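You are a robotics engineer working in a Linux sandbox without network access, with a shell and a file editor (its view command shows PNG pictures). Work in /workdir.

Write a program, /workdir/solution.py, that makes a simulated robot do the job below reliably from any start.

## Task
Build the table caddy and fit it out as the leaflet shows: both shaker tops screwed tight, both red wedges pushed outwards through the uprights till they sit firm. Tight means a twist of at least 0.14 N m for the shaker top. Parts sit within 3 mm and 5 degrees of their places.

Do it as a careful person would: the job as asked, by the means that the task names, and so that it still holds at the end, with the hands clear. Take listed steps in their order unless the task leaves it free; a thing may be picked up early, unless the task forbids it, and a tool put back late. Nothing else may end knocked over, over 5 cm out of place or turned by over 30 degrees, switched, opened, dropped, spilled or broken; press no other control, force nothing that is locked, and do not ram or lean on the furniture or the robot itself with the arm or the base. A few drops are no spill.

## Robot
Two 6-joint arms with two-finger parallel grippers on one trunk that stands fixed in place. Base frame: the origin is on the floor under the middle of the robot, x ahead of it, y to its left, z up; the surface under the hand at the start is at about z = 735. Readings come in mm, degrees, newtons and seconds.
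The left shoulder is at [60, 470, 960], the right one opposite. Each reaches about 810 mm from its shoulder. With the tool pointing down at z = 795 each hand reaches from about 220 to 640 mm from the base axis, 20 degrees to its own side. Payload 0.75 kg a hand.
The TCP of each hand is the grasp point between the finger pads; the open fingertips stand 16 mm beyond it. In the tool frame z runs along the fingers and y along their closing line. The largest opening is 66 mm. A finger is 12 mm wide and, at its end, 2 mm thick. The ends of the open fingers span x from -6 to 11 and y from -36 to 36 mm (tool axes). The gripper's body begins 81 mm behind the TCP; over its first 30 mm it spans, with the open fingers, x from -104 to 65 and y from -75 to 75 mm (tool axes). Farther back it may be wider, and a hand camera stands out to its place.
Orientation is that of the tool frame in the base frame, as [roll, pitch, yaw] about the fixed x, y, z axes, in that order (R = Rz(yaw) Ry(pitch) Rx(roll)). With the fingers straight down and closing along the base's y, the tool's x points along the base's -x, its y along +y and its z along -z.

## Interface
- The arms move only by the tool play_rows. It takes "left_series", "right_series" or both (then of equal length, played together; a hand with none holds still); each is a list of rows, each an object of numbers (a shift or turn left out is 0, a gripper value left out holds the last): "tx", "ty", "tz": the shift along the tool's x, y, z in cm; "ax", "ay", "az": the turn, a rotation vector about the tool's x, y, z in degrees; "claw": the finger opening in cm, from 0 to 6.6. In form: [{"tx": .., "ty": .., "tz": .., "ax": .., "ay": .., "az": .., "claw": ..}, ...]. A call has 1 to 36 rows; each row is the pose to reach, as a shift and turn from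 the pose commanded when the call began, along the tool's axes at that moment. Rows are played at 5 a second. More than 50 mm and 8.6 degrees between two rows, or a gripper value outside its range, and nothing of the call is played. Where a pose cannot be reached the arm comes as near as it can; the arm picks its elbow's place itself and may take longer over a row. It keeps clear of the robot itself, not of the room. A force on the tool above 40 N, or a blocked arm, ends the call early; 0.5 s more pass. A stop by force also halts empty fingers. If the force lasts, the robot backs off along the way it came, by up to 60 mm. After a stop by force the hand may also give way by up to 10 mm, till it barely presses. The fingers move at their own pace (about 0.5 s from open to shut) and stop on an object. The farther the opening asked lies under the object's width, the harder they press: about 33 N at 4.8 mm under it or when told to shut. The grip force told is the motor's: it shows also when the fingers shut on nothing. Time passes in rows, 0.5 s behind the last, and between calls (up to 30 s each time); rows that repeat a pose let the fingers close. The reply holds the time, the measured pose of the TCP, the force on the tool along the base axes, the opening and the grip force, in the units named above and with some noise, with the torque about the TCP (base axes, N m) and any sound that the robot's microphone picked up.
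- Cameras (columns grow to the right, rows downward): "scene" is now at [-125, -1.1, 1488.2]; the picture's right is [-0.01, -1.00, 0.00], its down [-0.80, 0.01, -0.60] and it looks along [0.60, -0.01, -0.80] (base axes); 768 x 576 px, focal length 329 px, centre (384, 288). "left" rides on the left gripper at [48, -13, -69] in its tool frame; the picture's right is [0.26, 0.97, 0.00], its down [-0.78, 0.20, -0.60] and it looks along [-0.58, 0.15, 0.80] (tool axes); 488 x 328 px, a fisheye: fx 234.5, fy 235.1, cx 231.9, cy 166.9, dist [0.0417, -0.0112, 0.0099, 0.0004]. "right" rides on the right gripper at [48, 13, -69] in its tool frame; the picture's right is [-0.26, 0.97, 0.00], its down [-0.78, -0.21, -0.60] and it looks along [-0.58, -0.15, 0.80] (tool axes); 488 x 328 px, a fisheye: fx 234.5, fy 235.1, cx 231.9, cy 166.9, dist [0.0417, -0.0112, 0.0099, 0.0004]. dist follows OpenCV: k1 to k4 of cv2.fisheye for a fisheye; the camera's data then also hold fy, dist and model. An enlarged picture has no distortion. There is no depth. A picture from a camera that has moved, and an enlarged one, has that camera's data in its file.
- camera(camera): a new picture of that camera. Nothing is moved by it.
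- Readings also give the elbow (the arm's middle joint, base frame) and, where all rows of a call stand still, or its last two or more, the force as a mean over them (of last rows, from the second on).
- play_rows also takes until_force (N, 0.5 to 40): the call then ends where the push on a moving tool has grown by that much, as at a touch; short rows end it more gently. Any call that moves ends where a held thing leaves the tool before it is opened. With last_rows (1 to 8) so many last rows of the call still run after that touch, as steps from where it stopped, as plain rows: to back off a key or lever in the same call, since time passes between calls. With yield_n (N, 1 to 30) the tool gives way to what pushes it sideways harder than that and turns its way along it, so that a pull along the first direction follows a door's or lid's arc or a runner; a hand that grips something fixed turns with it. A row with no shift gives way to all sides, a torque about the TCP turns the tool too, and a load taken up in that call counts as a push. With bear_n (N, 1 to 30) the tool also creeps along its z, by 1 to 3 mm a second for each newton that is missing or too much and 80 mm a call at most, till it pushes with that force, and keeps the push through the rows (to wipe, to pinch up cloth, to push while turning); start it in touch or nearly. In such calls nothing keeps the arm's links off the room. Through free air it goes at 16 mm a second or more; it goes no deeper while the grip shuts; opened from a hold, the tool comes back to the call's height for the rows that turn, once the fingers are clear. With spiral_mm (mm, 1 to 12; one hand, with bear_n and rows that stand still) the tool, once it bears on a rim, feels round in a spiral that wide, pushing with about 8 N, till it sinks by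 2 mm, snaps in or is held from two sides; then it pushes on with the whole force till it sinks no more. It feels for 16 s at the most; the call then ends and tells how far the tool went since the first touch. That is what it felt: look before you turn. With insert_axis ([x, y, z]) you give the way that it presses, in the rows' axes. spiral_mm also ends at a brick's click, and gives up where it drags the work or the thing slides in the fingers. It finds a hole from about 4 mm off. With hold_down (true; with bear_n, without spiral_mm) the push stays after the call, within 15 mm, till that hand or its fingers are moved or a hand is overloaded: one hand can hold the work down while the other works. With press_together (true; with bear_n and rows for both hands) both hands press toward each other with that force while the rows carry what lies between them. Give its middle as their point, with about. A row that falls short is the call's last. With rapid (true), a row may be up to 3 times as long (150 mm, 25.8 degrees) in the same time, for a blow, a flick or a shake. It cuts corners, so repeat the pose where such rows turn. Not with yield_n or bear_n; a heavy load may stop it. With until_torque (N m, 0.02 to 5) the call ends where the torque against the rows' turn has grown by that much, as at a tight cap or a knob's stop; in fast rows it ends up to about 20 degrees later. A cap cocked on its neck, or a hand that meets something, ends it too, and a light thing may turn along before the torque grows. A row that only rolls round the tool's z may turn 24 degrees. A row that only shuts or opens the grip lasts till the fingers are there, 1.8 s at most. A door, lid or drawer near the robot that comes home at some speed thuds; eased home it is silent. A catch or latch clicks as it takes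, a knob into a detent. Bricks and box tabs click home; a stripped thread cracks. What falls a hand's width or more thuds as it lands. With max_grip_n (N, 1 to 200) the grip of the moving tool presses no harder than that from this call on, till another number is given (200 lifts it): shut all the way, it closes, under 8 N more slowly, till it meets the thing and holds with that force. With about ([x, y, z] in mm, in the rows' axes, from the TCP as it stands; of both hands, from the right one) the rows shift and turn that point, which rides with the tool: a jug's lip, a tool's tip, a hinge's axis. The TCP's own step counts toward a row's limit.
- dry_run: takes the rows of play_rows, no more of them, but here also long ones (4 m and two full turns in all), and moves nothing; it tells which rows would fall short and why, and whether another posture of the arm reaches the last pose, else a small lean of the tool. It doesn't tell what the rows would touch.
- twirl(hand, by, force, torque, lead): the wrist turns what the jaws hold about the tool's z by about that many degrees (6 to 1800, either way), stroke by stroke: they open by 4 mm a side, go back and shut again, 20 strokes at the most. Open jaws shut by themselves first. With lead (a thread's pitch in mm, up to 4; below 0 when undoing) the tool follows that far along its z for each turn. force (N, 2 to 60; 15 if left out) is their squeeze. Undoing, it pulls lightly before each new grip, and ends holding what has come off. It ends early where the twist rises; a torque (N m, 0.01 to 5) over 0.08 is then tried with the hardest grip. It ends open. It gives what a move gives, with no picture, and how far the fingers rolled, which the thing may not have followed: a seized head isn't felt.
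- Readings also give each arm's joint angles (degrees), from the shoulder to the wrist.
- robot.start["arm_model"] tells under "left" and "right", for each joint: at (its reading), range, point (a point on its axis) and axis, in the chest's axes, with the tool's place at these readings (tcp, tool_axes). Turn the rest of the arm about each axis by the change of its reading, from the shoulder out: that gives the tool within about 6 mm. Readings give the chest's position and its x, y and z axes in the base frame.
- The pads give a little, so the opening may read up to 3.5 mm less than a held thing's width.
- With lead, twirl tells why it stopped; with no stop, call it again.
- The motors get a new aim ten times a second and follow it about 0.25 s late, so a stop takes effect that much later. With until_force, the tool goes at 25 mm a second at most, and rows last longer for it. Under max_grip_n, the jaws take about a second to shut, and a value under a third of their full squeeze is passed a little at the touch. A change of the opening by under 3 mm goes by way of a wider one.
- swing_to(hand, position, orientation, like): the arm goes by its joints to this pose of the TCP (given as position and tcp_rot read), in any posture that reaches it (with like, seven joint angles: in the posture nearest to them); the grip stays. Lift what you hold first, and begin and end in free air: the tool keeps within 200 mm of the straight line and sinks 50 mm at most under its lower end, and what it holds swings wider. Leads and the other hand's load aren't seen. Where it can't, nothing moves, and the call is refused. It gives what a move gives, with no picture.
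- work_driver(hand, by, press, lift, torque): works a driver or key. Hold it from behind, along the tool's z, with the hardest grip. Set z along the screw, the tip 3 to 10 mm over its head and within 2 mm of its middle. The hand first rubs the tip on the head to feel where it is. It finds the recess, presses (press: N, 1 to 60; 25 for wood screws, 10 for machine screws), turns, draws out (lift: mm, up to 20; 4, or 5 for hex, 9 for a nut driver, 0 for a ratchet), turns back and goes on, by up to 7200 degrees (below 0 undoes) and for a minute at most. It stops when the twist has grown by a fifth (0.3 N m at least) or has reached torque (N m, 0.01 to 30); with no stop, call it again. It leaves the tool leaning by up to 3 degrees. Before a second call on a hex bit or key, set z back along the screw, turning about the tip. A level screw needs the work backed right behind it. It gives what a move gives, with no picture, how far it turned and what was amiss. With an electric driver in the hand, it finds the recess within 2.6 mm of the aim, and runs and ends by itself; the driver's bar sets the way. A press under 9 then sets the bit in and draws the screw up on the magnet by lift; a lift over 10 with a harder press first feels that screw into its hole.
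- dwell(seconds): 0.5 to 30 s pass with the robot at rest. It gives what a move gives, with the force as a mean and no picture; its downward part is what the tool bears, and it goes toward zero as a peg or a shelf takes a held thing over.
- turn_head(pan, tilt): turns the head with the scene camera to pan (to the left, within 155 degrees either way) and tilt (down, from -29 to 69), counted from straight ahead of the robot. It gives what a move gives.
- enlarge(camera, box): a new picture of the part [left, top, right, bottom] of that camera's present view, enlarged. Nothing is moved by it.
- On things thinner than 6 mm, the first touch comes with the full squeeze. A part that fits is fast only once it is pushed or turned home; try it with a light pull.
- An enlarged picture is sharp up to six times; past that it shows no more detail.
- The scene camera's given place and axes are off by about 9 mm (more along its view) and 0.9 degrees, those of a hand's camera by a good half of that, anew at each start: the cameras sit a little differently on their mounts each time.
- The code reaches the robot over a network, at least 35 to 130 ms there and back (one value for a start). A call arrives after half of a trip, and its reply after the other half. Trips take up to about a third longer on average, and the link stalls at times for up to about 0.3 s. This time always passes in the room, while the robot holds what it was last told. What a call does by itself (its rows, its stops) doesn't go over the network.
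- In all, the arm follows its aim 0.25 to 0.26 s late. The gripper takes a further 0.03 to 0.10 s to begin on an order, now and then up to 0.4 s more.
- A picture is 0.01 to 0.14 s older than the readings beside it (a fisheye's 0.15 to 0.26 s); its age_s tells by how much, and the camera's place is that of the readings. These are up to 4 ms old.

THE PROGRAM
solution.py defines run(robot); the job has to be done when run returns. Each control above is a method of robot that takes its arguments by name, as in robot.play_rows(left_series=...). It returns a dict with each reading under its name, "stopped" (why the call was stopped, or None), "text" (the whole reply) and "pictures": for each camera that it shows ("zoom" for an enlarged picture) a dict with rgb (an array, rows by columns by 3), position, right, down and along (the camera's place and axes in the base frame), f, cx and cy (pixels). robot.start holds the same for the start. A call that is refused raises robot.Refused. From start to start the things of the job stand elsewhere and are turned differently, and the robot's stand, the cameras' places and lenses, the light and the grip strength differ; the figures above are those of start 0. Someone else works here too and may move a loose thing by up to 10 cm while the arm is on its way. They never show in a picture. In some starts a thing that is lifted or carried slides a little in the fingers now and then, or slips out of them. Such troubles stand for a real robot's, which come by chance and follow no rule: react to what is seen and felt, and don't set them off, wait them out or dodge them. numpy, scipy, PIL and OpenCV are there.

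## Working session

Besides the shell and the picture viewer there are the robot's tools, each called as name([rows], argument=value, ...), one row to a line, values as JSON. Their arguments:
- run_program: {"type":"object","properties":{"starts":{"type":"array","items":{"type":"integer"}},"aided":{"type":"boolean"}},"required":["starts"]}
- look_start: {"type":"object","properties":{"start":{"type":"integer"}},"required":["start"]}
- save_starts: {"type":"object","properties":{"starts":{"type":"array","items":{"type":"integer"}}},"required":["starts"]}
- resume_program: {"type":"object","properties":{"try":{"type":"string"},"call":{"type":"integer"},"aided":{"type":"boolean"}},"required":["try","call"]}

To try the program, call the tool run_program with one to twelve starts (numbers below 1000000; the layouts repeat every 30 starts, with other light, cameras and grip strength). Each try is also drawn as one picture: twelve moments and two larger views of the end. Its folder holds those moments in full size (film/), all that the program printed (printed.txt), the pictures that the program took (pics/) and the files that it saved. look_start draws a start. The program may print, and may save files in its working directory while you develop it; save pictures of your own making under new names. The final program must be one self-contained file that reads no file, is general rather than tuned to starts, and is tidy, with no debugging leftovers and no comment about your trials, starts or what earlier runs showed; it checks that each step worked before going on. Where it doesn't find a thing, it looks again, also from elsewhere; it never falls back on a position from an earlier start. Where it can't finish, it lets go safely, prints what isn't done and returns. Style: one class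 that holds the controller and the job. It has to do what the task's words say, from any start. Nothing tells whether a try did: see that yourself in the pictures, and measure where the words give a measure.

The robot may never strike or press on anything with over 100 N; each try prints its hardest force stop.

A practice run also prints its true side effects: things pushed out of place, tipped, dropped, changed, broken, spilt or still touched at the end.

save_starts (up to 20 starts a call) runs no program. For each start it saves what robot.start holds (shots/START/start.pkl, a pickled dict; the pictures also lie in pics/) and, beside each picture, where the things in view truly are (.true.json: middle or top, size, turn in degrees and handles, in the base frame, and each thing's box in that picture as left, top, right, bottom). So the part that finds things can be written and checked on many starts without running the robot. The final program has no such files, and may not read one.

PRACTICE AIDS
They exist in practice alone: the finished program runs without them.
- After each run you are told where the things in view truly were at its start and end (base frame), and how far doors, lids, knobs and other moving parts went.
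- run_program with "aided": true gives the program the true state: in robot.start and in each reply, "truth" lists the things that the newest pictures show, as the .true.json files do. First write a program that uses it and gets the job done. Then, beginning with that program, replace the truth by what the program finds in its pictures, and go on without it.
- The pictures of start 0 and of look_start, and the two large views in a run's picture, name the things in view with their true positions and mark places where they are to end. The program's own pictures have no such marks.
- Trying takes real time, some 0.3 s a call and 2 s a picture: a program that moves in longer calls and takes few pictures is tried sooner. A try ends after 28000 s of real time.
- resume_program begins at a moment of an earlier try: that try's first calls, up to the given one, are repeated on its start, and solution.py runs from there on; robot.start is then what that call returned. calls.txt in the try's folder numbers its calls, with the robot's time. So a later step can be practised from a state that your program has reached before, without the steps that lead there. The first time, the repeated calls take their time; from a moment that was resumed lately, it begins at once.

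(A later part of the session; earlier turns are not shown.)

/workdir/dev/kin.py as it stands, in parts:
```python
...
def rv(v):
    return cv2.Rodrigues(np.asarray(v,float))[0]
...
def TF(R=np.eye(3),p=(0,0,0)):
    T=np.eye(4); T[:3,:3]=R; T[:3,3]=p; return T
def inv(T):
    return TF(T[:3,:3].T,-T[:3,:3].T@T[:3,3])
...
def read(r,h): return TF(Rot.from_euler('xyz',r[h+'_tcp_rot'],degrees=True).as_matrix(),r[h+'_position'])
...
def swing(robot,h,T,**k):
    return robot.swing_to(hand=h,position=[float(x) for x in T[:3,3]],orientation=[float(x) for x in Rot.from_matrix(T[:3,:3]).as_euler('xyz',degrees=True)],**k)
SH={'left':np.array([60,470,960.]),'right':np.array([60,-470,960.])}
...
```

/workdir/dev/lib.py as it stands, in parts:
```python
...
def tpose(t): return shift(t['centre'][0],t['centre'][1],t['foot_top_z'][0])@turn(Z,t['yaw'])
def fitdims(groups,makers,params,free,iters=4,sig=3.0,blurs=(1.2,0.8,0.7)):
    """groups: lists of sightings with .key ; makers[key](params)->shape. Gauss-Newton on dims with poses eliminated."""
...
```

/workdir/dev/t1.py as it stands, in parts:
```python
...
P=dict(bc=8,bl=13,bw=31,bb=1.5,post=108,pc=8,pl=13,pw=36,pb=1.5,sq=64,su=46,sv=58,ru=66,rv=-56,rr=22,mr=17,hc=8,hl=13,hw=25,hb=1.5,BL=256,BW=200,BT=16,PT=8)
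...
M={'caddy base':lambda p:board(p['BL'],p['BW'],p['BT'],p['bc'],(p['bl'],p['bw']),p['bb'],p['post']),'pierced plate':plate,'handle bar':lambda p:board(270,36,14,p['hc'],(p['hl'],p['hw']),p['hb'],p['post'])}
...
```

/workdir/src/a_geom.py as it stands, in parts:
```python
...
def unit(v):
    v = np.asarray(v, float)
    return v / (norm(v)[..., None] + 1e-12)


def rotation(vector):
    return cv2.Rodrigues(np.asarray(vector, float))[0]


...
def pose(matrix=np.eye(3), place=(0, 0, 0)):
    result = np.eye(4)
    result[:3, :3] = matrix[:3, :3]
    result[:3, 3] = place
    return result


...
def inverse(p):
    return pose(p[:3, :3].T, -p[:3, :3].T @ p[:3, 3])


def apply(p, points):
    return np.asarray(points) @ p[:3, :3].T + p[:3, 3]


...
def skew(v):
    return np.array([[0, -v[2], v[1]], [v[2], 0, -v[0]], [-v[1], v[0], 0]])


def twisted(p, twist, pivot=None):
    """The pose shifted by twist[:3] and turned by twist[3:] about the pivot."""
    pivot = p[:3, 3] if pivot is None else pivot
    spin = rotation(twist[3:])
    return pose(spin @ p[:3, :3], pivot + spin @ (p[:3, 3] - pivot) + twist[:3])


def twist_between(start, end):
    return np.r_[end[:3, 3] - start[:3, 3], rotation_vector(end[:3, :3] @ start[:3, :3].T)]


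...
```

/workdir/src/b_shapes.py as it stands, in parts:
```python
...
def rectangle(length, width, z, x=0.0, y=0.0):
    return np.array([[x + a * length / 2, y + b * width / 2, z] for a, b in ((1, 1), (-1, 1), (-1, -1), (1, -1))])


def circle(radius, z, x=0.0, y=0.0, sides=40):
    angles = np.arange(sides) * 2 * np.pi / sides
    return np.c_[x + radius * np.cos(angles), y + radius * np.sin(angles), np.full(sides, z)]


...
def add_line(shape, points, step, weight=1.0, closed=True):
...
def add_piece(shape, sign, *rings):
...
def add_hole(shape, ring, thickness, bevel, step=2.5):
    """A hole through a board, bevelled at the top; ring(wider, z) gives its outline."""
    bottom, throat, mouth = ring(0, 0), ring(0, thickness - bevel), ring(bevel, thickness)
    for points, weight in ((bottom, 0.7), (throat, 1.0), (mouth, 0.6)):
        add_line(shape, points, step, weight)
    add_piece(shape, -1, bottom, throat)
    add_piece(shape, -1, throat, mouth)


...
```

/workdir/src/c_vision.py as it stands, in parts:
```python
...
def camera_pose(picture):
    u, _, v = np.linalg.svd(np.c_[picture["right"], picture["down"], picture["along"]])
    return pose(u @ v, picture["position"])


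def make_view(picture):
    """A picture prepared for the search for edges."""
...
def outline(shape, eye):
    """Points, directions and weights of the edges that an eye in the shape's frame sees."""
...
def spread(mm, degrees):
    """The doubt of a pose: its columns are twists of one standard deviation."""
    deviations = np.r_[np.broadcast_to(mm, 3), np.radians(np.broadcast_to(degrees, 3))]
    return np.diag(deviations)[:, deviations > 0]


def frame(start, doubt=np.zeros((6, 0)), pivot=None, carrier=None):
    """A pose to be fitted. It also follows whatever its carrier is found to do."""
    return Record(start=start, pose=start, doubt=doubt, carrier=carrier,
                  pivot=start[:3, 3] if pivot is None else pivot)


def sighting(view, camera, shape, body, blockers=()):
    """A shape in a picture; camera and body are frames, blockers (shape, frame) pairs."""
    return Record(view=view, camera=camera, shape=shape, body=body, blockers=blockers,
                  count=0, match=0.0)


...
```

View /workdir/pics/m.png

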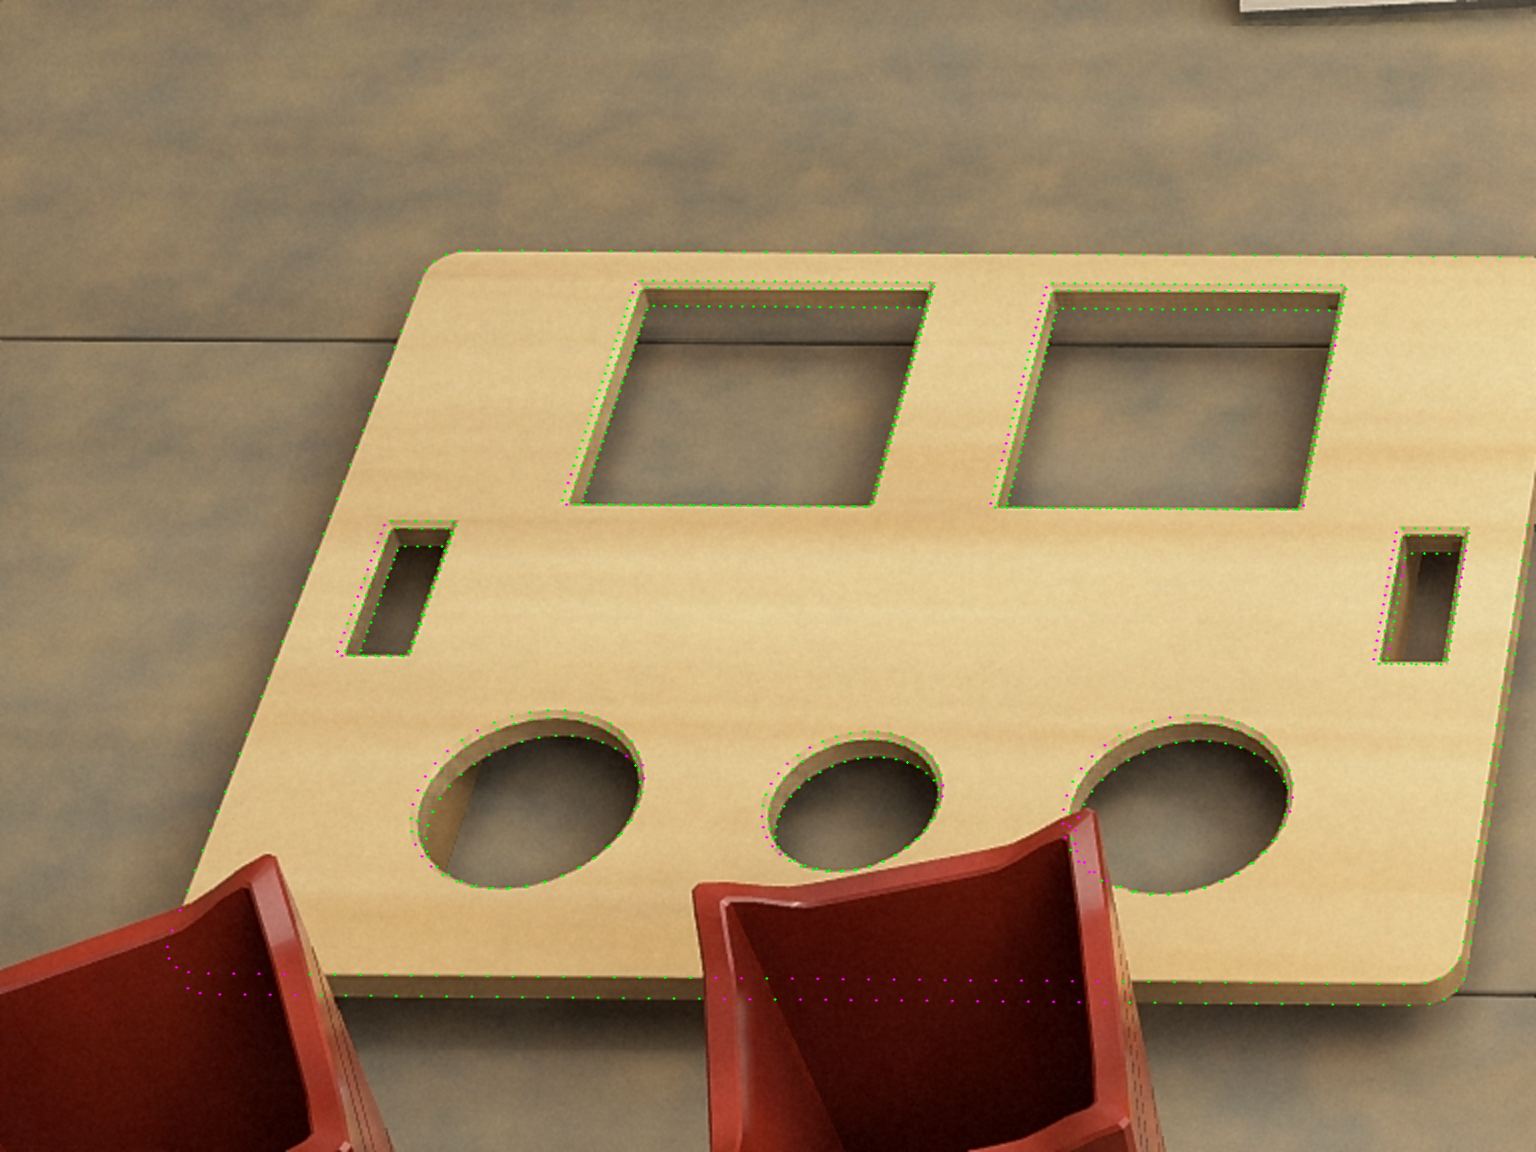

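```bash
cd /workdir && python3 - <<'E'
s=open('src/b_shapes.py').read()
s=s.replace('''    """A hole through a board, bevelled at the top; ring(wider, z) gives its outline."""
    bottom, throat, mouth = ring(0, 0), ring(0, thickness - bevel), ring(bevel, thickness)
    for points, weight in ((bottom, 0.7), (throat, 1.0), (mouth, 0.6)):
        add_line(shape, points, step, weight)
    add_piece(shape, -1, bottom, throat)
    add_piece(shape, -1, throat, mouth)
''','''    """A hole through a board, bevelled at both ends; ring(wider, z) gives its outline."""
    rings = [ring(bevel, 0), ring(0, bevel), ring(0, thickness - bevel), ring(bevel, thickness)]
    for points, weight in zip(rings, (0.6, 0.7, 1.0, 0.6)):
        add_line(shape, points, step, weight)
    for lower, upper in zip(rings, rings[1:]):
        add_piece(shape, -1, lower, upper)
''')
open('src/b_shapes.py','w').write(s)
E
cat > src/d_arm.py <<'E'
# ---------------------------------------------------------------- arms

SIDE = {"left": 1, "right": -1}
DOWN = pose(np.diag([-1.0, 1, -1]))
ELBOW_OFFSET, UPPER_ARM, FOREARM, HAND_LENGTH = 59.55, 300.0, 300.0, 199.8
JOINT_RANGE = np.radians([[-175, 175], [-104, 70], [2, 178], [-175, 175], [-105, 126], [-175, 175]])
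JOINT_AXES = (Z, Y, Y, Z, Y, Z)
JOINT_STEPS = ((0, 0, 0), (0, 0, 0), (ELBOW_OFFSET, 0, UPPER_ARM), (0, 0, FOREARM), (0, 0, 0), (0, 0, 0))


def shoulder(hand):
    return np.array([60.0, 470.0 * SIDE[hand], 960.0])


def joint_signs(hand):
    return np.array([-SIDE[hand], 1, 1, -SIDE[hand], 1, -SIDE[hand]])


def forward(hand, joints):
    """The tool's pose, and the twist of the tool for a turn of each joint."""
    axes, points, matrix, place = [], [], np.eye(3), shoulder(hand)
    for axis, step, angle in zip(JOINT_AXES, JOINT_STEPS, joints):
        place = place + matrix @ step
        axes.append(matrix @ axis)
        points.append(place)
        matrix = matrix @ rotation(axis * angle)
    tool = pose(matrix, place + HAND_LENGTH * matrix[:, 2])
    return tool, np.c_[np.cross(axes, tool[:3, 3] - points), axes].T, np.array(points)


E
cat > dev/t2.py <<'E'
from t1 import *
P.update(bl=12.5,bw=30.5,bb=1.4,pl=13.2,pw=35.3,pb=1.1,sq=64.9,sv=57.2,rv=-56,hl=13.1,hw=25.1)
def rpose(r,h): return pose(Rotation.from_euler('xyz',r[h+'_tcp_rot'],degrees=True).as_matrix(),r[h+'_position'])
def rq(r,h): return np.radians(np.array(r[h+'_joint angles'])[[0,1,3,4,5,6]])*joint_signs(h)
if __name__=='__main__':
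  OUT={};G=[]
  for st in (10,9,2):
    D=pickle.load(open(f'/workdir/runs/008_start{st}/out.pkl','rb'))
    T=[r for t,r in D if t=='scene'][0]['truth']
    pics=[r['pictures']['zoom'] for t,r in D if t=='szoom']
    V=[make_view(p) for p in pics[:6]]
    cam=frame(camera_pose(pics[0]),spread(8,0.8)); S=[];B={};SH={k:m(P) for k,m in M.items()}
    for t in T:
        if t['name'] in M:
            B[t['name']]=b=frame(tpose(t),spread([.3,.3,0],[0,0,.3]) if t['name']!='pierced plate' else np.zeros((6,0)))
            for v in V[3:]: S.append(sighting(v,cam,SH[t['name']],b)); S[-1].key=t['name']
    fit(S); G.append(S); rec=[]
    for i,(tag,r) in enumerate(D):
        if tag=='m':
            last=r
            if 'cmd' in r: cmd=r['cmd']
        if tag.startswith('hand_'):
            h=tag[5:]; p=r['pictures']['zoom']; v=make_view(p); C=camera_pose(p)
            c=frame(C,spread(8,2.5))
            S=[sighting(v,c,SH[k],frame(B[k].pose)) for k in B]
            for s,k in zip(S,B): s.key=k
            f=fit(S)
            tw=twist_between(C,c.pose); sd=np.sqrt(np.diag(c.doubt@f.covariance@c.doubt.T))
            rec.append(dict(h=h,i=i,q=rq(last,h),T=rpose(last,h),C=C,true=c.pose,cov=c.doubt@f.covariance@c.doubt.T,match=f.match,count=f.count,cmd=cmd,F=last[h+'_ft_force'],Tq=last[h+'_ft_torque']))
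            v.distances=None
            if f.match>0.6 and f.count>300 and len(rec)%3==0: G.append(S)
            if st==10 and h=='right': print(h,'%.2f %4d'%(f.match,f.count),tw*[1,1,1,57.3,57.3,57.3],'%.2f'%sd[:3].max(),np.degrees(rec[-1]['q']).round().astype(int))
    OUT[st]=dict(rec=rec,cam=cam.pose,B={k:b.pose for k,b in B.items()})
    del D
  pickle.dump(OUT,open('kin.pkl','wb'))
  fitdims(G,M,P,list(P),iters=2)
E
cd dev && time python3 t2.py
```

```text
right 0.56 1331 [-0.13 -1.8   1.82 -4.8  -1.98  2.19] 0.73 [ 58  10  96 -37  58 -84]
right 0.92  776 [-0.13 -2.35  0.81 -4.35 -2.11  2.17] 0.89 [  58   31   61  -28   69 -139]
right 0.81 1113 [10.52  0.25 -4.76 -1.07 -3.41  1.65] 0.99 [  27   32   63 -137  -71  -85]
right 0.57 1221 [ 9.44  5.34 -2.75 -0.59 -2.45  2.85] 0.70 [  49   32   56 -165  -88 -133]
right 0.65  910 [-2.22  0.12  2.07 -4.71 -1.81  1.8 ] 1.20 [  59   29   61  -32   79 -110]
right 0.65  921 [-2.27 -0.14  2.08 -4.68 -1.82  1.79] 1.23 [  59   29   60  -31   80 -110]
right 0.64  921 [-2.19 -0.17  2.18 -4.68 -1.81  1.79] 1.21 [  59   29   60  -31   80 -110]
right 0.68  898 [-1.79 -0.44  2.12 -4.62 -1.76  1.85] 1.19 [  59   30   59  -30   81 -111]
right 0.67  903 [-1.35 -0.73  2.35 -4.59 -1.66  1.86] 1.20 [  59   30   59  -30   81 -111]
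right 0.66  941 [ 0.89 -1.13  2.87 -4.54 -1.38  1.93] 1.23 [  59   30   58  -30   81 -111]
right 0.67  905 [-0.46 -0.14  2.45 -4.67 -1.55  1.85] 1.21 [  59   30   58  -31   81 -111]
right 0.76  842 [-0.72 -1.09  2.32 -4.55 -1.59  2.  ] 1.06 [  58   29   62  -30   78 -112]
right 0.75  865 [-0.63 -0.5   2.52 -4.65 -1.64  1.94] 1.06 [  58   29   62  -31   78 -111]
right 0.73  889 [-0.59 -0.69  2.25 -4.62 -1.54  1.82] 1.15 [  58   30   59  -32   80 -113]
right 0.75  859 [-0.71 -0.56  2.46 -4.56 -1.53  1.81] 1.20 [  58   30   56  -31   83 -115]
right 0.52 1417 [ 5.84  3.59  1.37 -2.38  0.08  3.29] 0.87 [ 34  42  40  25 106   9]
right 0.84  805 [ 2.5  -3.5  -3.01 -3.42 -1.87  2.61] 0.93 [ 47  39  45  -2  72 170]
right 0.87  721 [ 3.55 -2.62 -3.55 -3.49 -2.17  2.81] 0.86 [ 54  32  58  -7  64 154]
right 0.65 1408 [-0.62  1.38  4.25 -4.12 -0.31  2.52] 1.11 [ 43  37  45  -8  97 -84]
right 0.82 1342 [-1.41  2.61  3.01 -4.34 -0.48  2.03] 0.86 [ 57  36  49 -21 100 -59]
right 0.87 1443 [ 4.22 -1.83 -4.26 -2.11 -1.3   4.25] 0.70 [38 12 92 36 56 57]
right 0.93 1048 [-0.79 -2.11 -2.43 -4.26 -1.64  2.93] 0.85 [  38   12   92   -2   43 -150]
right 0.82 1403 [ 2.65  3.26  2.29 -3.58 -0.06  2.82] 0.81 [52 32 55 -2 99 -9]
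right 0.64  968 [ 0.44 -1.65  2.08 -4.21 -0.96  2.49] 1.03 [  43   37   47  -10   83 -125]
right 0.81 1156 [ 4.05 -1.6  -5.06 -2.34 -1.55  3.71] 0.95 [42 21 76 26 62 84]
right 0.81 1156 [ 4.02 -1.62 -5.11 -2.34 -1.55  3.71] 0.95 [42 21 76 26 61 84]
right 0.81 1163 [ 4.11 -1.75 -5.34 -2.34 -1.57  3.76] 0.94 [42 21 76 27 61 84]
right 0.81 1143 [ 4.41 -1.88 -5.36 -2.32 -1.51  3.74] 0.92 [42 21 77 26 61 85]
right 0.81 1149 [ 5.42 -2.15 -4.98 -2.27 -1.38  3.76] 0.95 [42 21 76 26 62 86]
right 0.81 1133 [ 4.34 -1.68 -5.18 -2.34 -1.54  3.69] 0.94 [42 20 76 26 62 86]
right 0.81 1143 [ 4.44 -1.7  -5.41 -2.35 -1.57  3.75] 0.92 [42 20 78 26 59 87]
right 0.83 1273 [ 3.02 -1.14 -5.55 -2.3  -1.82  3.68] 0.95 [42 20 78 30 60 86]
right 0.83 1344 [ 3.93 -1.26 -5.62 -2.12 -1.67  3.7 ] 0.94 [40 21 77 33 63 83]
right 0.82 1395 [ 3.61 -1.43 -6.16 -2.03 -1.8   3.73] 1.04 [41 21 77 34 63 82]
right 0.83 1395 [ 4.32 -1.39 -6.23 -1.98 -1.74  3.72] 1.06 [40 21 75 35 65 83]
right 0.88  829 [ 5.05 -2.04 -5.66 -2.67 -1.66  2.91] 1.02 [ 37  37  46  21  74 131]
right 0.88  857 [ 5.26 -2.32 -5.73 -2.68 -1.59  2.83] 1.01 [ 36  38  44  21  74 136]
right 0.65 1424 [ 5.06  2.66  0.5  -3.32 -0.21  3.02] 0.70 [56 30 59  1 93 21]
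right 0.81  897 [ 5.21 -1.39 -4.93 -2.58 -1.57  3.17] 0.98 [ 45  33  54  18  73 103]
right 0.49 1363 [-1.08 -0.6   3.45 -4.3  -0.74  2.5 ] 1.17 [  44   34   52  -11   86 -102]
right 0.85  952 [ 2.81 -4.03 -4.59 -3.56 -2.46  3.03] 0.82 [ 53  12  92  -9  37 163]
right 0.86 1036 [ 0.83  1.17  1.84 -1.84 -3.71  3.89] 0.76 [ 62  20  83 147 -49  20]
match 0.83 bc=8.17(0.11) bl=12.74(0.04) bw=30.73(0.06) bb=0.28(0.03) post=108.01(0.01) pc=8.34(0.12) pl=13.24(0.03) pw=35.55(0.06) pb=0.08(0.01) sq=64.83(0.02) su=45.97(0.01) sv=56.85(0.02) ru=65.98(0.02) rv=-56.12(0.02) rr=21.98(0.01) mr=16.90(0.02) hc=8.58(0.12) hl=13.33(0.04) hw=25.17(0.05) hb=0.66(0.03) BL=256.04(0.04) BW=199.87(0.04) BT=14.64(0.04) PT=5.87(0.03)
real	0m42.907s
user	1m20.980s
sys	0m1.436s
```

```bash
cd /workdir/dev && export OMP_NUM_THREADS=1 && cat > t3.py <<'E'
from lib import *
from scipy.optimize import least_squares
O=pickle.load(open('kin.pkl','rb'))
def grav(h,q):
    T,J,P=forward(h,q); A=J[3:].T
    ms=[((P[1]+P[2])/2*0.4+0.6*P[2],0.8,2),((P[2]+P[3])/2,0.75,3),(apply(T,[-12,0,-110]),0.8,6)]
    tau=np.zeros(6)
    for c,m,n in ms:
        for j in range(n): tau[j]+=np.cross(c-P[j],[0,0,-9.81*m])@A[j]/1000
    return tau
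for st in O:
  for h in('left','right'):
    R=[r for r in O[st]['rec'] if r['h']==h and r['match']>0.45 and r['count']>300]
    for r in R:
        q=r['q'].copy()
        T,J,_=forward(h,q); r['fkerr']=twist_between(T,r['T'])
        W=np.array([10,10,10,1000,1000,1000.]); q=q+np.linalg.solve((J.T*W**2)@J+np.eye(6)*2000**2,(J.T*W**2)@r['fkerr']); r['q2']=q
        r['tau']=grav(h,q)
        qc=q.copy()
        for k in range(5): T,J,_=forward(h,qc); qc+=np.linalg.solve(J,twist_between(T,r['cmd']))
        r['dq']=qc-q
        r['L']=np.linalg.cholesky(np.linalg.inv(r['cov']+np.diag([.3,.3,.3,.001,.001,.001])**2)).T
    M0=inverse(R[0]['T'])@R[0]['C']
    def model(x,r,mode):
        dq=np.radians(x[:6])
        if mode>0: dq=dq+np.radians(x[12:18])*r['tau']
        if mode>1: dq=dq+np.radians(x[18:24])*np.tanh(r['tau']/0.05)
        T=forward(h,r['q2']+dq)[0]
        if mode>2: T=twisted(T,x[24:30]*[1,1,1,.01745,.01745,.01745],shoulder(h))
        return T@twisted(M0,x[6:12]*[1,1,1,.01745,.01745,.01745])
    sg=np.r_[[3]*6,4,4,4,.5,.5,.5,1,1,1,3,3,3,[.5]*6,3,3,3,.3,.3,.3]
    print(st,h,len(R),np.std([r['fkerr'] for r in R],0)*[1,1,1,57,57,57])
    for mode in range(4):
        f=lambda x:np.r_[np.concatenate([r['L']@twist_between(model(x,r,mode),r['true']) for r in R]),x/sg]
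        s=least_squares(f,np.zeros(30),loss='soft_l1',max_nfev=15)
        e=np.array([twist_between(model(s.x,r,mode),r['true']) for r in R])*[1,1,1,57.3,57.3,57.3]
        print('  ',mode,'%.0f'%s.cost,1.48*np.median(np.abs(e),0))
        if mode in(2,): print('      off',s.x[:6],'mount',s.x[6:12],'\n      sag',s.x[12:18],'back',s.x[18:24])
    dq=np.degrees([r['dq'] for r in R]); tau=np.array([r['tau'] for r in R])
    k=(dq*tau).sum(0)/((tau**2).sum(0)+1e-6); print('   cmd-q gain',k,'resid max',np.abs(dq-k*tau).max(0),'sd',(dq-k*tau).std(0))
E
time python3 t3.py
```

```text
10 left 42 [0.27 0.24 0.31 0.05 0.06 0.04]
   0 52 [0.63 0.46 0.23 0.09 0.12 0.04]
   1 48 [0.66 0.52 0.24 0.07 0.12 0.04]
   2 49 [0.61 0.47 0.27 0.07 0.1  0.03]
      off [ 1.02 -0.09 -0.21 -2.4   0.71  0.98] mount [ 0.67  0.55 -3.06 -0.38  0.33  0.15] 
      sag [-0.    0.02  0.01 -0.21  0.27  0.04] back [ 0.   -0.02 -0.1   0.03 -0.05 -0.04]
   3 23 [0.3  0.25 0.21 0.05 0.07 0.03]
   cmd-q gain [ 0.   -0.13 -0.13 -0.93 -0.55  1.52] resid max [0.32 1.02 0.84 0.5  0.58 0.54] sd [0.16 0.63 0.39 0.18 0.26 0.26]
10 right 42 [0.28 0.23 0.36 0.06 0.06 0.05]
   0 212 [1.02 1.74 0.99 0.2  0.13 0.05]
   1 886 [6.42 7.77 1.34 0.37 0.67 0.21]
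   2 521 [4.95 2.16 1.79 0.5  0.73 0.22]
      off [ 0.25  0.52 -0.03 -2.31  1.21 -1.21] mount [-0.1   0.75 -0.08 -0.51  0.09 -1.83] 
      sag [ 0.   -0.06 -0.1  -0.21 -0.03  0.01] back [ 0.    0.51 -0.03 -0.15 -0.02  0.12]
   3 584 [4.3  2.37 1.24 0.29 0.69 0.22]
   cmd-q gain [ 0.   -0.12 -0.16 -0.7  -0.2   1.49] resid max [0.3  1.29 1.05 0.56 0.68 0.6 ] sd [0.12 0.79 0.49 0.23 0.31 0.28]
9 left 42 [0.21 0.31 0.37 0.06 0.05 0.05]
   0 343 [3.04 0.91 1.68 0.24 0.56 0.06]
   1 362 [2.15 0.8  0.82 0.09 0.25 0.08]
   2 392 [2.61 0.77 0.91 0.1  0.29 0.05]
      off [ 0.44  0.62 -0.04 -0.68  2.46  0.55] mount [ 0.39  0.88  0.43 -0.33  0.33 -0.25] 
      sag [ 0.   -0.05 -0.23 -0.29 -0.1   0.  ] back [-0.    0.6  -0.04 -0.07  0.12 -0.01]
   3 168 [0.82 0.83 0.39 0.09 0.15 0.04]
   cmd-q gain [ 0.   -0.17 -0.12 -0.71 -0.49  2.26] resid max [0.3  1.28 0.95 0.69 0.67 0.84] sd [0.15 0.7  0.46 0.25 0.25 0.32]
9 right 42 [0.25 0.33 0.33 0.06 0.07 0.05]
   0 30 [0.25 0.36 0.3  0.06 0.04 0.04]
   1 790 [3.62 9.33 1.78 0.41 0.48 0.12]
   2 1904 [4.12 8.56 1.73 0.75 1.1  1.58]
      off [-0.26  0.05  0.01 -0.25 -0.03  0.38] mount [ 0.02 -0.06  0.01  0.28  0.11  0.44] 
      sag [ 0.    0.06  0.06 -0.01  0.    0.  ] back [ 0.    0.05  0.01 -0.07  0.01  0.02]
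   3 622 [5.62 5.02 1.32 0.43 0.59 0.16]
   cmd-q gain [ 0.   -0.16 -0.13 -0.95 -0.64  6.47] resid max [0.31 1.3  1.16 0.36 0.75 0.43] sd [0.14 0.72 0.48 0.15 0.3  0.22]
2 left 42 [0.24 0.25 0.23 0.05 0.05 0.05]
   0 214 [1.05 1.77 0.84 0.09 0.11 0.04]
   1 594 [8.12 2.45 1.56 0.46 0.95 0.08]
   2 145 [0.44 2.12 0.62 0.24 0.05 0.04]
      off [-0.82 -1.16  0.8   0.33 -1.18 -1.17] mount [-3.31 -3.97  2.28  0.17 -0.31  0.02] 
      sag [-0.    0.08 -0.18  1.01 -1.1   0.45] back [ 0.   -0.02  0.02 -0.06  0.01 -0.06]
   3 76 [0.53 1.33 0.35 0.11 0.06 0.04]
   cmd-q gain [ 0.   -0.13 -0.17 -0.51 -0.84 -3.6 ] resid max [0.39 1.05 1.01 0.69 0.63 0.66] sd [0.14 0.67 0.43 0.2  0.27 0.24]
2 right 42 [0.24 0.18 0.31 0.05 0.06 0.04]
   0 159 [1.7  0.57 0.8  0.1  0.24 0.08]
   1 195 [2.81 0.78 0.82 0.12 0.34 0.08]
   2 878 [10.46  1.87  3.43  0.28  1.71  0.19]
      off [ 0.97 -0.02 -0.14 -2.96 -0.81  0.46] mount [-0.11 -0.23  0.04  0.36  0.14  0.62] 
      sag [ 0.    0.24 -0.4  -0.02  0.03  0.02] back [-0.   -0.02 -0.13  0.09  0.22  0.3 ]
   3 1269 [11.07  2.12  2.39  0.46  1.6   0.42]
   cmd-q gain [ 0.   -0.13 -0.13 -1.02 -0.8   1.76] resid max [0.38 1.27 1.03 0.41 0.58 0.45] sd [0.15 0.79 0.44 0.18 0.26 0.22]
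real	0m57.039s
user	0m56.882s
sys	0m0.056s
```

```bash
cd /workdir/dev && export OMP_NUM_THREADS=1 && python3 - <<'E'
s=open('t3.py').read()
a=s.index("    def model(x"); b=s.index("    dq=np.degrees([r['dq']")
s=s[:a]+'''    U=np.array([1,1,1,.01745,.01745,.01745])
    def model(x,r):
        dq=np.radians(x[:6]+x[12:18]*r['tau']+x[18:24]*np.tanh(r['tau']/0.05)+x[30:36]*r['dq']*57.3)
        T,J,P=forward(h,r['q2']+dq)
        Lk=np.c_[unit(P[2]-P[1]),unit(P[3]-P[2])]
        T=T.copy(); T[:3,3]+=Lk@x[36:38]
        T=twisted(T,x[24:30]*U,shoulder(h)); C=T@twisted(M0,x[6:12]*U)
        A=np.eye(6); A[:3,3:]=-skew(C[:3,3]-T[:3,3]); J=A@J*.01745
        B=np.eye(6); B[:3,3:]=-skew(C[:3,3]-shoulder(h))
        return C,np.c_[J,np.kron(np.eye(2),T[:3,:3])*U,J*r['tau'],J*np.tanh(r['tau']/0.05),B*U,J*r['dq']*57.3,np.r_[Lk,Lk*0]]
    print(st,h,len(R))
    for mode in ('','s','sb','o','os','osb','osbdl'):
        sg=np.r_[[3]*6,4,4,4,.5,.5,.5,np.array([1,1,1,3,3,3])*('s' in mode),[.5*('b' in mode)]*6,np.array([3,3,3,.3,.3,.3])*('o' in mode),[.3*('d' in mode)]*6,[2*('l' in mode)]*2]
        z=np.zeros(38)
        for it in range(6):
            H=np.eye(38); g=-z; cost=0;E=[]
            for r in R:
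                C,J=model(z*sg,r); e=twist_between(C,r['true']); E.append(e); e=r['L']@e; J=r['L']@J*sg; w=1/np.sqrt(1+e@e/9)
                H+=w*J.T@J; g=g+w*J.T@e; cost+=w*e@e
            z+=np.linalg.solve(H,g)
        x=z*sg; e=np.array(E)/U
        print('  ',mode.ljust(6),'%4.0f'%cost,1.48*np.median(np.abs(e),0))
    print('      off',x[:6],'mount',x[6:12],'\\n      sag',x[12:18],'back',x[18:24],'\\n      base',x[24:30],'dir',x[30:36],x[36:])
'''
open('t3.py','w').write(s)
E
time python3 t3.py
```

```text
10 left 42
           104 [0.64 0.48 0.23 0.09 0.12 0.05]
   s        96 [0.65 0.52 0.24 0.07 0.12 0.05]
   sb       94 [0.66 0.53 0.24 0.07 0.11 0.05]
   o        48 [0.37 0.24 0.25 0.06 0.06 0.04]
   os       45 [0.3  0.27 0.2  0.05 0.06 0.04]
   osb      44 [0.29 0.25 0.21 0.05 0.07 0.03]
   osbdl    42 [0.3  0.26 0.23 0.05 0.07 0.03]
      off [ 0.74  0.24 -0.23 -2.38  0.72  0.89] mount [ 0.63  0.5  -4.25 -0.3   0.3  -0.01] 
      sag [ 0.   -0.   -0.03 -0.24 -0.04  0.19] back [ 0.    0.01 -0.01  0.01 -0.03 -0.05] 
      base [ 0.5   2.08 -1.86 -0.04 -0.18  0.01] dir [ 0.02  0.    0.    0.05  0.01 -0.01] [ 0.33 -0.08]
10 right 42
           407 [0.92 1.35 0.52 0.15 0.08 0.05]
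   s       247 [1.09 0.96 0.57 0.11 0.11 0.06]
   sb      242 [1.12 0.75 0.57 0.12 0.12 0.05]
   o        67 [0.75 0.32 0.25 0.05 0.09 0.05]
   os       64 [0.85 0.31 0.22 0.05 0.09 0.05]
   osb      63 [0.82 0.34 0.22 0.05 0.09 0.05]
   osbdl    62 [0.74 0.33 0.24 0.05 0.1  0.05]
      off [ 0.54 -0.21  0.78 -2.12  1.35 -2.4 ] mount [-2.97  5.59 -2.47 -0.22  0.66 -0.13] 
      sag [ 0.    0.03 -0.02 -0.16 -0.11 -0.37] back [ 0.   -0.01  0.02  0.03  0.   -0.02] 
      base [ 5.73  1.61  0.13 -0.18 -0.43  0.  ] dir [-0.02 -0.   -0.02  0.01 -0.04  0.01] [0.58 1.6 ]
9 left 42
           677 [2.97 1.24 1.61 0.25 0.48 0.09]
   s       444 [2.01 1.14 0.68 0.14 0.34 0.06]
   sb      444 [2.02 1.14 0.68 0.15 0.34 0.06]
   o        77 [0.29 0.23 0.18 0.03 0.04 0.04]
   os       75 [0.23 0.19 0.18 0.03 0.04 0.04]
   osb      74 [0.22 0.19 0.17 0.03 0.04 0.04]
   osbdl    72 [0.24 0.18 0.16 0.03 0.04 0.04]
      off [ 0.32 -0.28 -0.06 -0.78  2.68  0.41] mount [-1.21  6.22  0.8   0.02  0.24 -0.06] 
      sag [ 0.    0.02  0.06 -0.13 -0.04 -0.13] back [ 0.   -0.01 -0.    0.   -0.03 -0.  ] 
      base [ 9.79  0.42 -0.17 -0.22  0.13  0.  ] dir [ 0.   -0.01 -0.   -0.01  0.02  0.01] [-0.66 -0.03]
9 right 42
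            58 [0.26 0.36 0.3  0.06 0.04 0.03]
   s        44 [0.24 0.41 0.26 0.05 0.04 0.04]
   sb       43 [0.23 0.4  0.26 0.06 0.04 0.04]
   o        36 [0.22 0.37 0.19 0.05 0.04 0.03]
   os       34 [0.22 0.37 0.15 0.05 0.04 0.02]
   osb      33 [0.23 0.36 0.15 0.05 0.03 0.02]
   osbdl    31 [0.22 0.35 0.16 0.05 0.03 0.02]
      off [ 0.44 -0.08 -0.22 -1.27  0.43  2.46] mount [ 0.64 -6.4   3.93 -0.04  0.32  0.16] 
      sag [ 0.    0.02  0.05 -0.08  0.16 -0.14] back [ 0.   -0.   -0.01  0.01  0.01 -0.02] 
      base [ 1.1   0.31 -0.26 -0.11 -0.05  0.  ] dir [-0.01  0.    0.02 -0.01  0.04  0.04] [-0.05  0.5 ]
2 left 42
           439 [1.31 1.58 0.75 0.11 0.1  0.04]
   s       316 [0.7  1.88 0.66 0.19 0.07 0.03]
   sb      315 [0.67 1.87 0.68 0.2  0.06 0.03]
   o        40 [0.3  0.36 0.22 0.05 0.05 0.04]
   os       39 [0.28 0.38 0.22 0.05 0.05 0.04]
   osb      39 [0.28 0.38 0.23 0.05 0.05 0.04]
   osbdl    38 [0.23 0.37 0.2  0.06 0.05 0.04]
      off [ 0.07  0.16 -0.99  0.33 -1.15 -0.32] mount [-1.97 -3.76  0.37 -0.06 -0.27  0.04] 
      sag [ 0.    0.01  0.02 -0.03 -0.12 -0.29] back [ 0.    0.   -0.03 -0.02 -0.    0.01] 
      base [-8.93 -1.89 -1.35 -0.09  0.2   0.  ] dir [ 0.01  0.01  0.   -0.02 -0.    0.02] [0.23 0.26]
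2 right 42
           306 [1.64 0.6  0.7  0.08 0.22 0.09]
   s       291 [1.5  0.47 0.45 0.06 0.22 0.1 ]
   sb      290 [1.53 0.45 0.47 0.06 0.22 0.1 ]
   o        68 [0.42 0.18 0.18 0.03 0.05 0.04]
   os       64 [0.42 0.15 0.18 0.02 0.05 0.05]
   osb      64 [0.42 0.15 0.2  0.02 0.05 0.05]
   osbdl    62 [0.43 0.15 0.18 0.03 0.05 0.05]
      off [ 1.11  0.03  0.24 -3.9  -1.9   1.21] mount [-0.1  -4.09  4.38 -0.16 -0.06  0.09] 
      sag [ 0.    0.01  0.01 -0.08 -0.24  0.5 ] back [0.   0.   0.01 0.   0.01 0.09] 
      base [-4.74  4.69 -1.7  -0.2  -0.37  0.01] dir [-0.01 -0.01 -0.01  0.03 -0.01 -0.05] [-0.69 -0.6 ]
real	0m3.076s
user	0m3.024s
sys	0m0.044s
```

```bash
cd /workdir/dev && export OMP_NUM_THREADS=1
cat > t4.py <<'E'
from lib import *
O=pickle.load(open('kin.pkl','rb'))
import matplotlib; matplotlib.use('Agg'); import matplotlib.pyplot as plt
def grav(h,q):
    T,J,P=forward(h,q); A=J[3:].T
    ms=[((P[1]+P[2])/2*0.4+0.6*P[2],0.8,2),((P[2]+P[3])/2,0.75,3),(apply(T,[-12,0,-110]),0.8,6)]
    tau=np.zeros(6)
    for c,m,n in ms:
        for j in range(n): tau[j]+=np.cross(c-P[j],[0,0,-9.81*m])@A[j]/1000
    return tau
fig,ax=plt.subplots(3,6,figsize=(18,9))
for st in O:
  for h in('left','right'):
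    R=[r for r in O[st]['rec'] if r['h']==h]; A=[];prev=None
    for r in R:
        q=r['q'].copy(); T,J,_=forward(h,q)
        W=np.array([10,10,10,1000,1000,1000.]); q=q+np.linalg.solve((J.T*W**2)@J+np.eye(6)*1000**2,(J.T*W**2)@twist_between(T,r['T']))
        qc=q.copy()
        for k in range(5): T,J2,_=forward(h,qc); qc+=np.linalg.solve(J2,twist_between(T,r['cmd']))
        A.append([np.degrees(qc-q),J.T@np.r_[np.array(r['F'])/1000,r['Tq']],grav(h,q),np.degrees(q-(prev if prev is not None else q))]); prev=q
    A=np.array(A); o=[]
    for j in range(6):
        ax[0,j].plot(A[:,0,j],A[:,1,j],'.'); ax[1,j].plot(A[:,2,j],A[:,0,j],'.'); ax[2,j].plot(np.arcsinh(A[:,3,j]*3),A[:,0,j],'.')
        B=np.c_[np.radians(A[:,0,j]),A[:,2,j]]; c=np.linalg.lstsq(B,A[:,1,j],rcond=None)[0]; o.append([*c,(B@c-A[:,1,j]).std()])
    print(st,h,*np.array(o).T)
plt.tight_layout(); plt.savefig('../pics/m.png',dpi=80)
E
python3 t4.py
```

```text
Traceback (most recent call last):
  File "/workdir/dev/t4.py", line 3, in <module>
    import matplotlib; matplotlib.use('Agg'); import matplotlib.pyplot as plt
    ^^^^^^^^^^^^^^^^^
ModuleNotFoundError: No module named 'matplotlib'
```

View /workdir/pics/m.png

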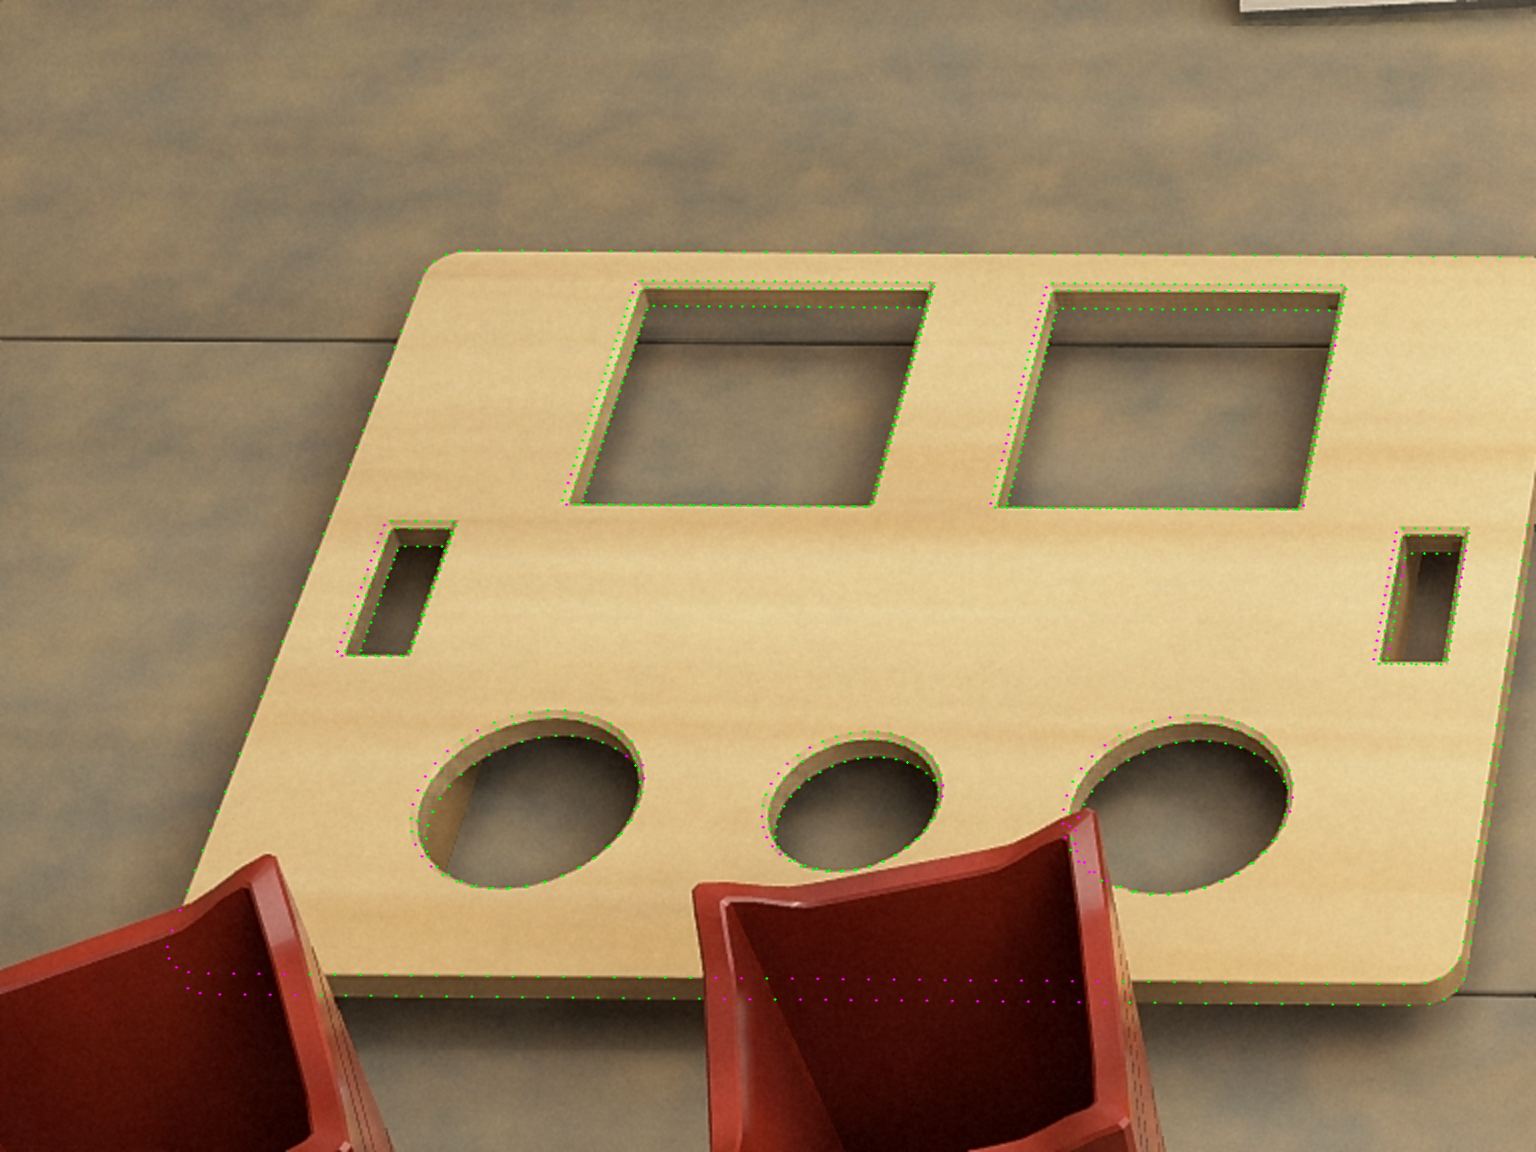

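```bash
cd /workdir/dev && export OMP_NUM_THREADS=1 && cat >> lib.py <<'E'
def scatter(series,w=260,h=220):
    im=np.full((h,w,3),255,np.uint8); a=np.vstack([np.c_[x,y] for x,y in series]); lo=a.min(0)-1e-6; hi=a.max(0)+1e-6
    f=lambda x,y:(int(8+(x-lo[0])/(hi[0]-lo[0])*(w-16)),int(h-16-(y-lo[1])/(hi[1]-lo[1])*(h-30)))
    cv2.line(im,f(0,lo[1]),f(0,hi[1]),(200,)*3); cv2.line(im,f(lo[0],0),f(hi[0],0),(200,)*3); cv2.rectangle(im,(0,0),(w-1,h-1),(0,0,0))
    for k,(x,y) in enumerate(series):
        for p in zip(x,y): cv2.circle(im,f(*p),2,[(255,0,0),(0,160,0),(0,0,255),(200,0,200),(0,160,220),(0,0,0)][k%6],-1)
    cv2.putText(im,'x %.2f..%.2f y %.2f..%.2f'%(lo[0],hi[0],lo[1],hi[1]),(4,h-3),0,.4,(0,0,0))
    return im
E
sed -i '/matplotlib/d; s/^fig,ax=.*/ax=[[] for _ in range(18)]/; s/ax\[\([0-2]\),j\]\.plot(\([^;]*\),.\..)/ax[\1*6+j].append((\2))/g; s/^plt.*/grid([scatter(a) for a in ax],6)/' t4.py && python3 t4.py
```

```text
10 left [ -33.5     8.02 -196.2    -2.67   51.19   -2.02] [ 0.    0.05 -0.46  0.3   0.25 -0.35] [0.44 0.45 0.78 0.11 1.07 0.03]
10 right [ -59.95    3.67 -162.65    5.58  160.12   -0.71] [ 0.    0.04 -0.4   0.32  0.2  -0.31] [0.55 0.6  0.89 0.16 0.99 0.02]
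9 left [-120.24   13.02 -157.76   -8.92   20.07   -0.05] [ 0.    0.11 -0.4   0.04  0.88  0.08] [0.63 0.52 1.28 0.19 1.36 0.03]
9 right [ -11.11   18.61 -149.34  -12.83   65.27   -2.43] [ 0.    0.06 -0.53 -0.09 -3.56 -0.2 ] [0.48 0.53 1.28 0.12 1.32 0.03]
2 left [ -84.61   -2.68 -140.63   -1.71   44.96   -2.26] [ 0.    0.03 -0.42  0.03  1.46 -0.06] [0.61 0.43 1.01 0.19 1.07 0.02]
2 right [   9.44   19.07 -171.28  -10.29   91.21   -2.46] [ 0.    0.08 -0.36 -0.11 -3.83 -0.27] [0.37 0.51 1.1  0.13 1.16 0.02]
```

View /workdir/pics/m.png

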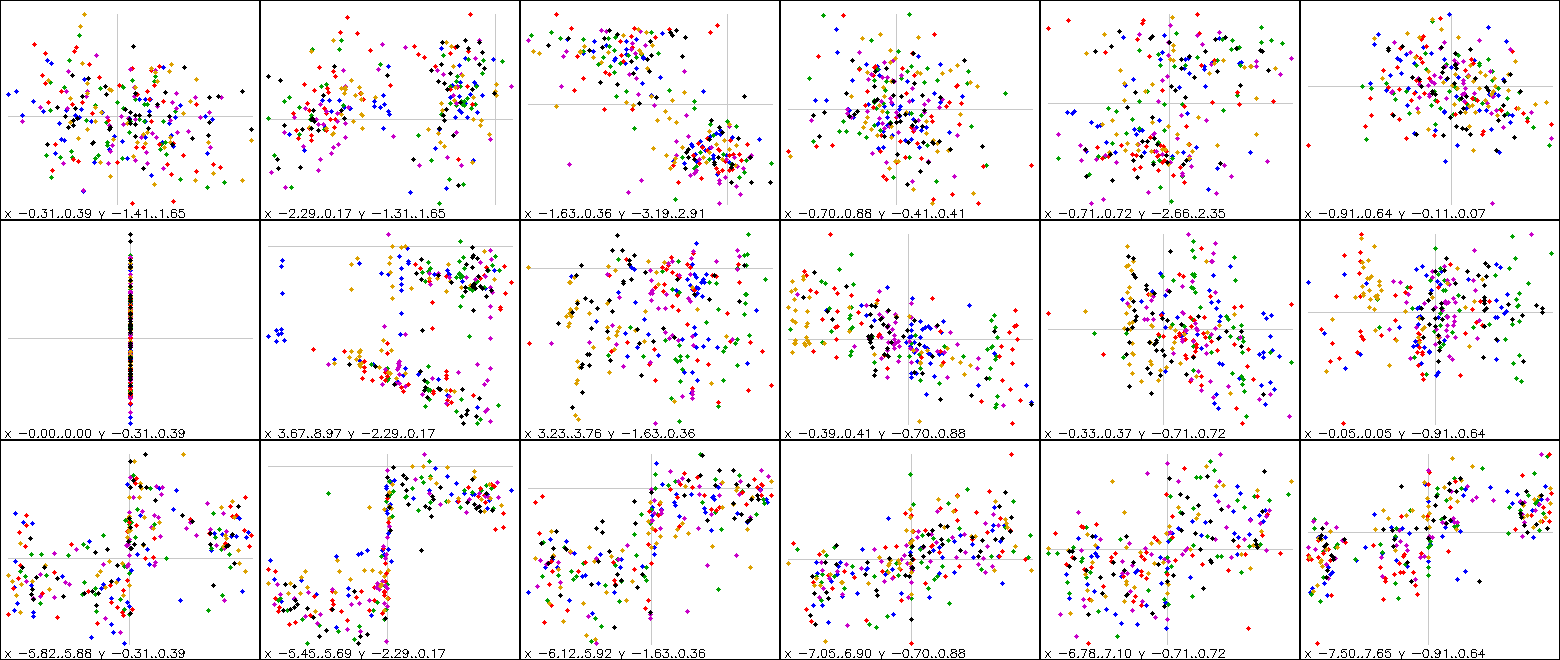

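```bash
cd /workdir && cat > dev/e4.py <<'E'
def run(robot):
    out=[]; h='right'
    swing(robot,'left',TF(DOWN,[330,600,1100]))
    def keep(r,tag): r['cmd']=G.copy(); out.append((tag,r))
    def step(d,tag,n=1,a=(0,0,0)):
        nonlocal G
        d=G[:3,:3].T@d/10
        r=robot.play_rows(right_series=[dict(tx=d[0],ty=d[1],tz=d[2],ax=a[0],ay=a[1],az=a[2])]*n)
        G=G@TF(rv(np.radians(a)),d*10); keep(r,tag)
    G=TF(DOWN,[400,-100,980]); keep(swing(robot,h,G),'swing')
    for k in range(4): keep(robot.dwell(seconds=0.5*2**k),'dwell')
    for k in range(4): step([0,0,0],'zero')
    step([0,0,-20],'big')
    for k in range(10): step([0,0,-1],'down')
    for k in range(3): keep(robot.dwell(seconds=0.5*2**k),'dwell')
    for k in range(16): step([0,0,1.5],'up')
    for k in range(3): keep(robot.dwell(seconds=0.5*2**k),'dwell')
    for k in range(8): step([-.37,.34,0],'side')
    for k in range(8): step([.37,-.34,0],'back')
    for k in range(6):
        step([0,0,30],'UP'); step([0,0,-30],'DOWN')
    for k in range(4):
        for z in (1060,980):
            G=TF(DOWN,[400,-100,z]); keep(swing(robot,h,G),'swing')
    pickle.dump(out,open('out.pkl','wb'))
E
cat dev/kin.py dev/e4.py > solution.py
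```

```text
(no output)
```

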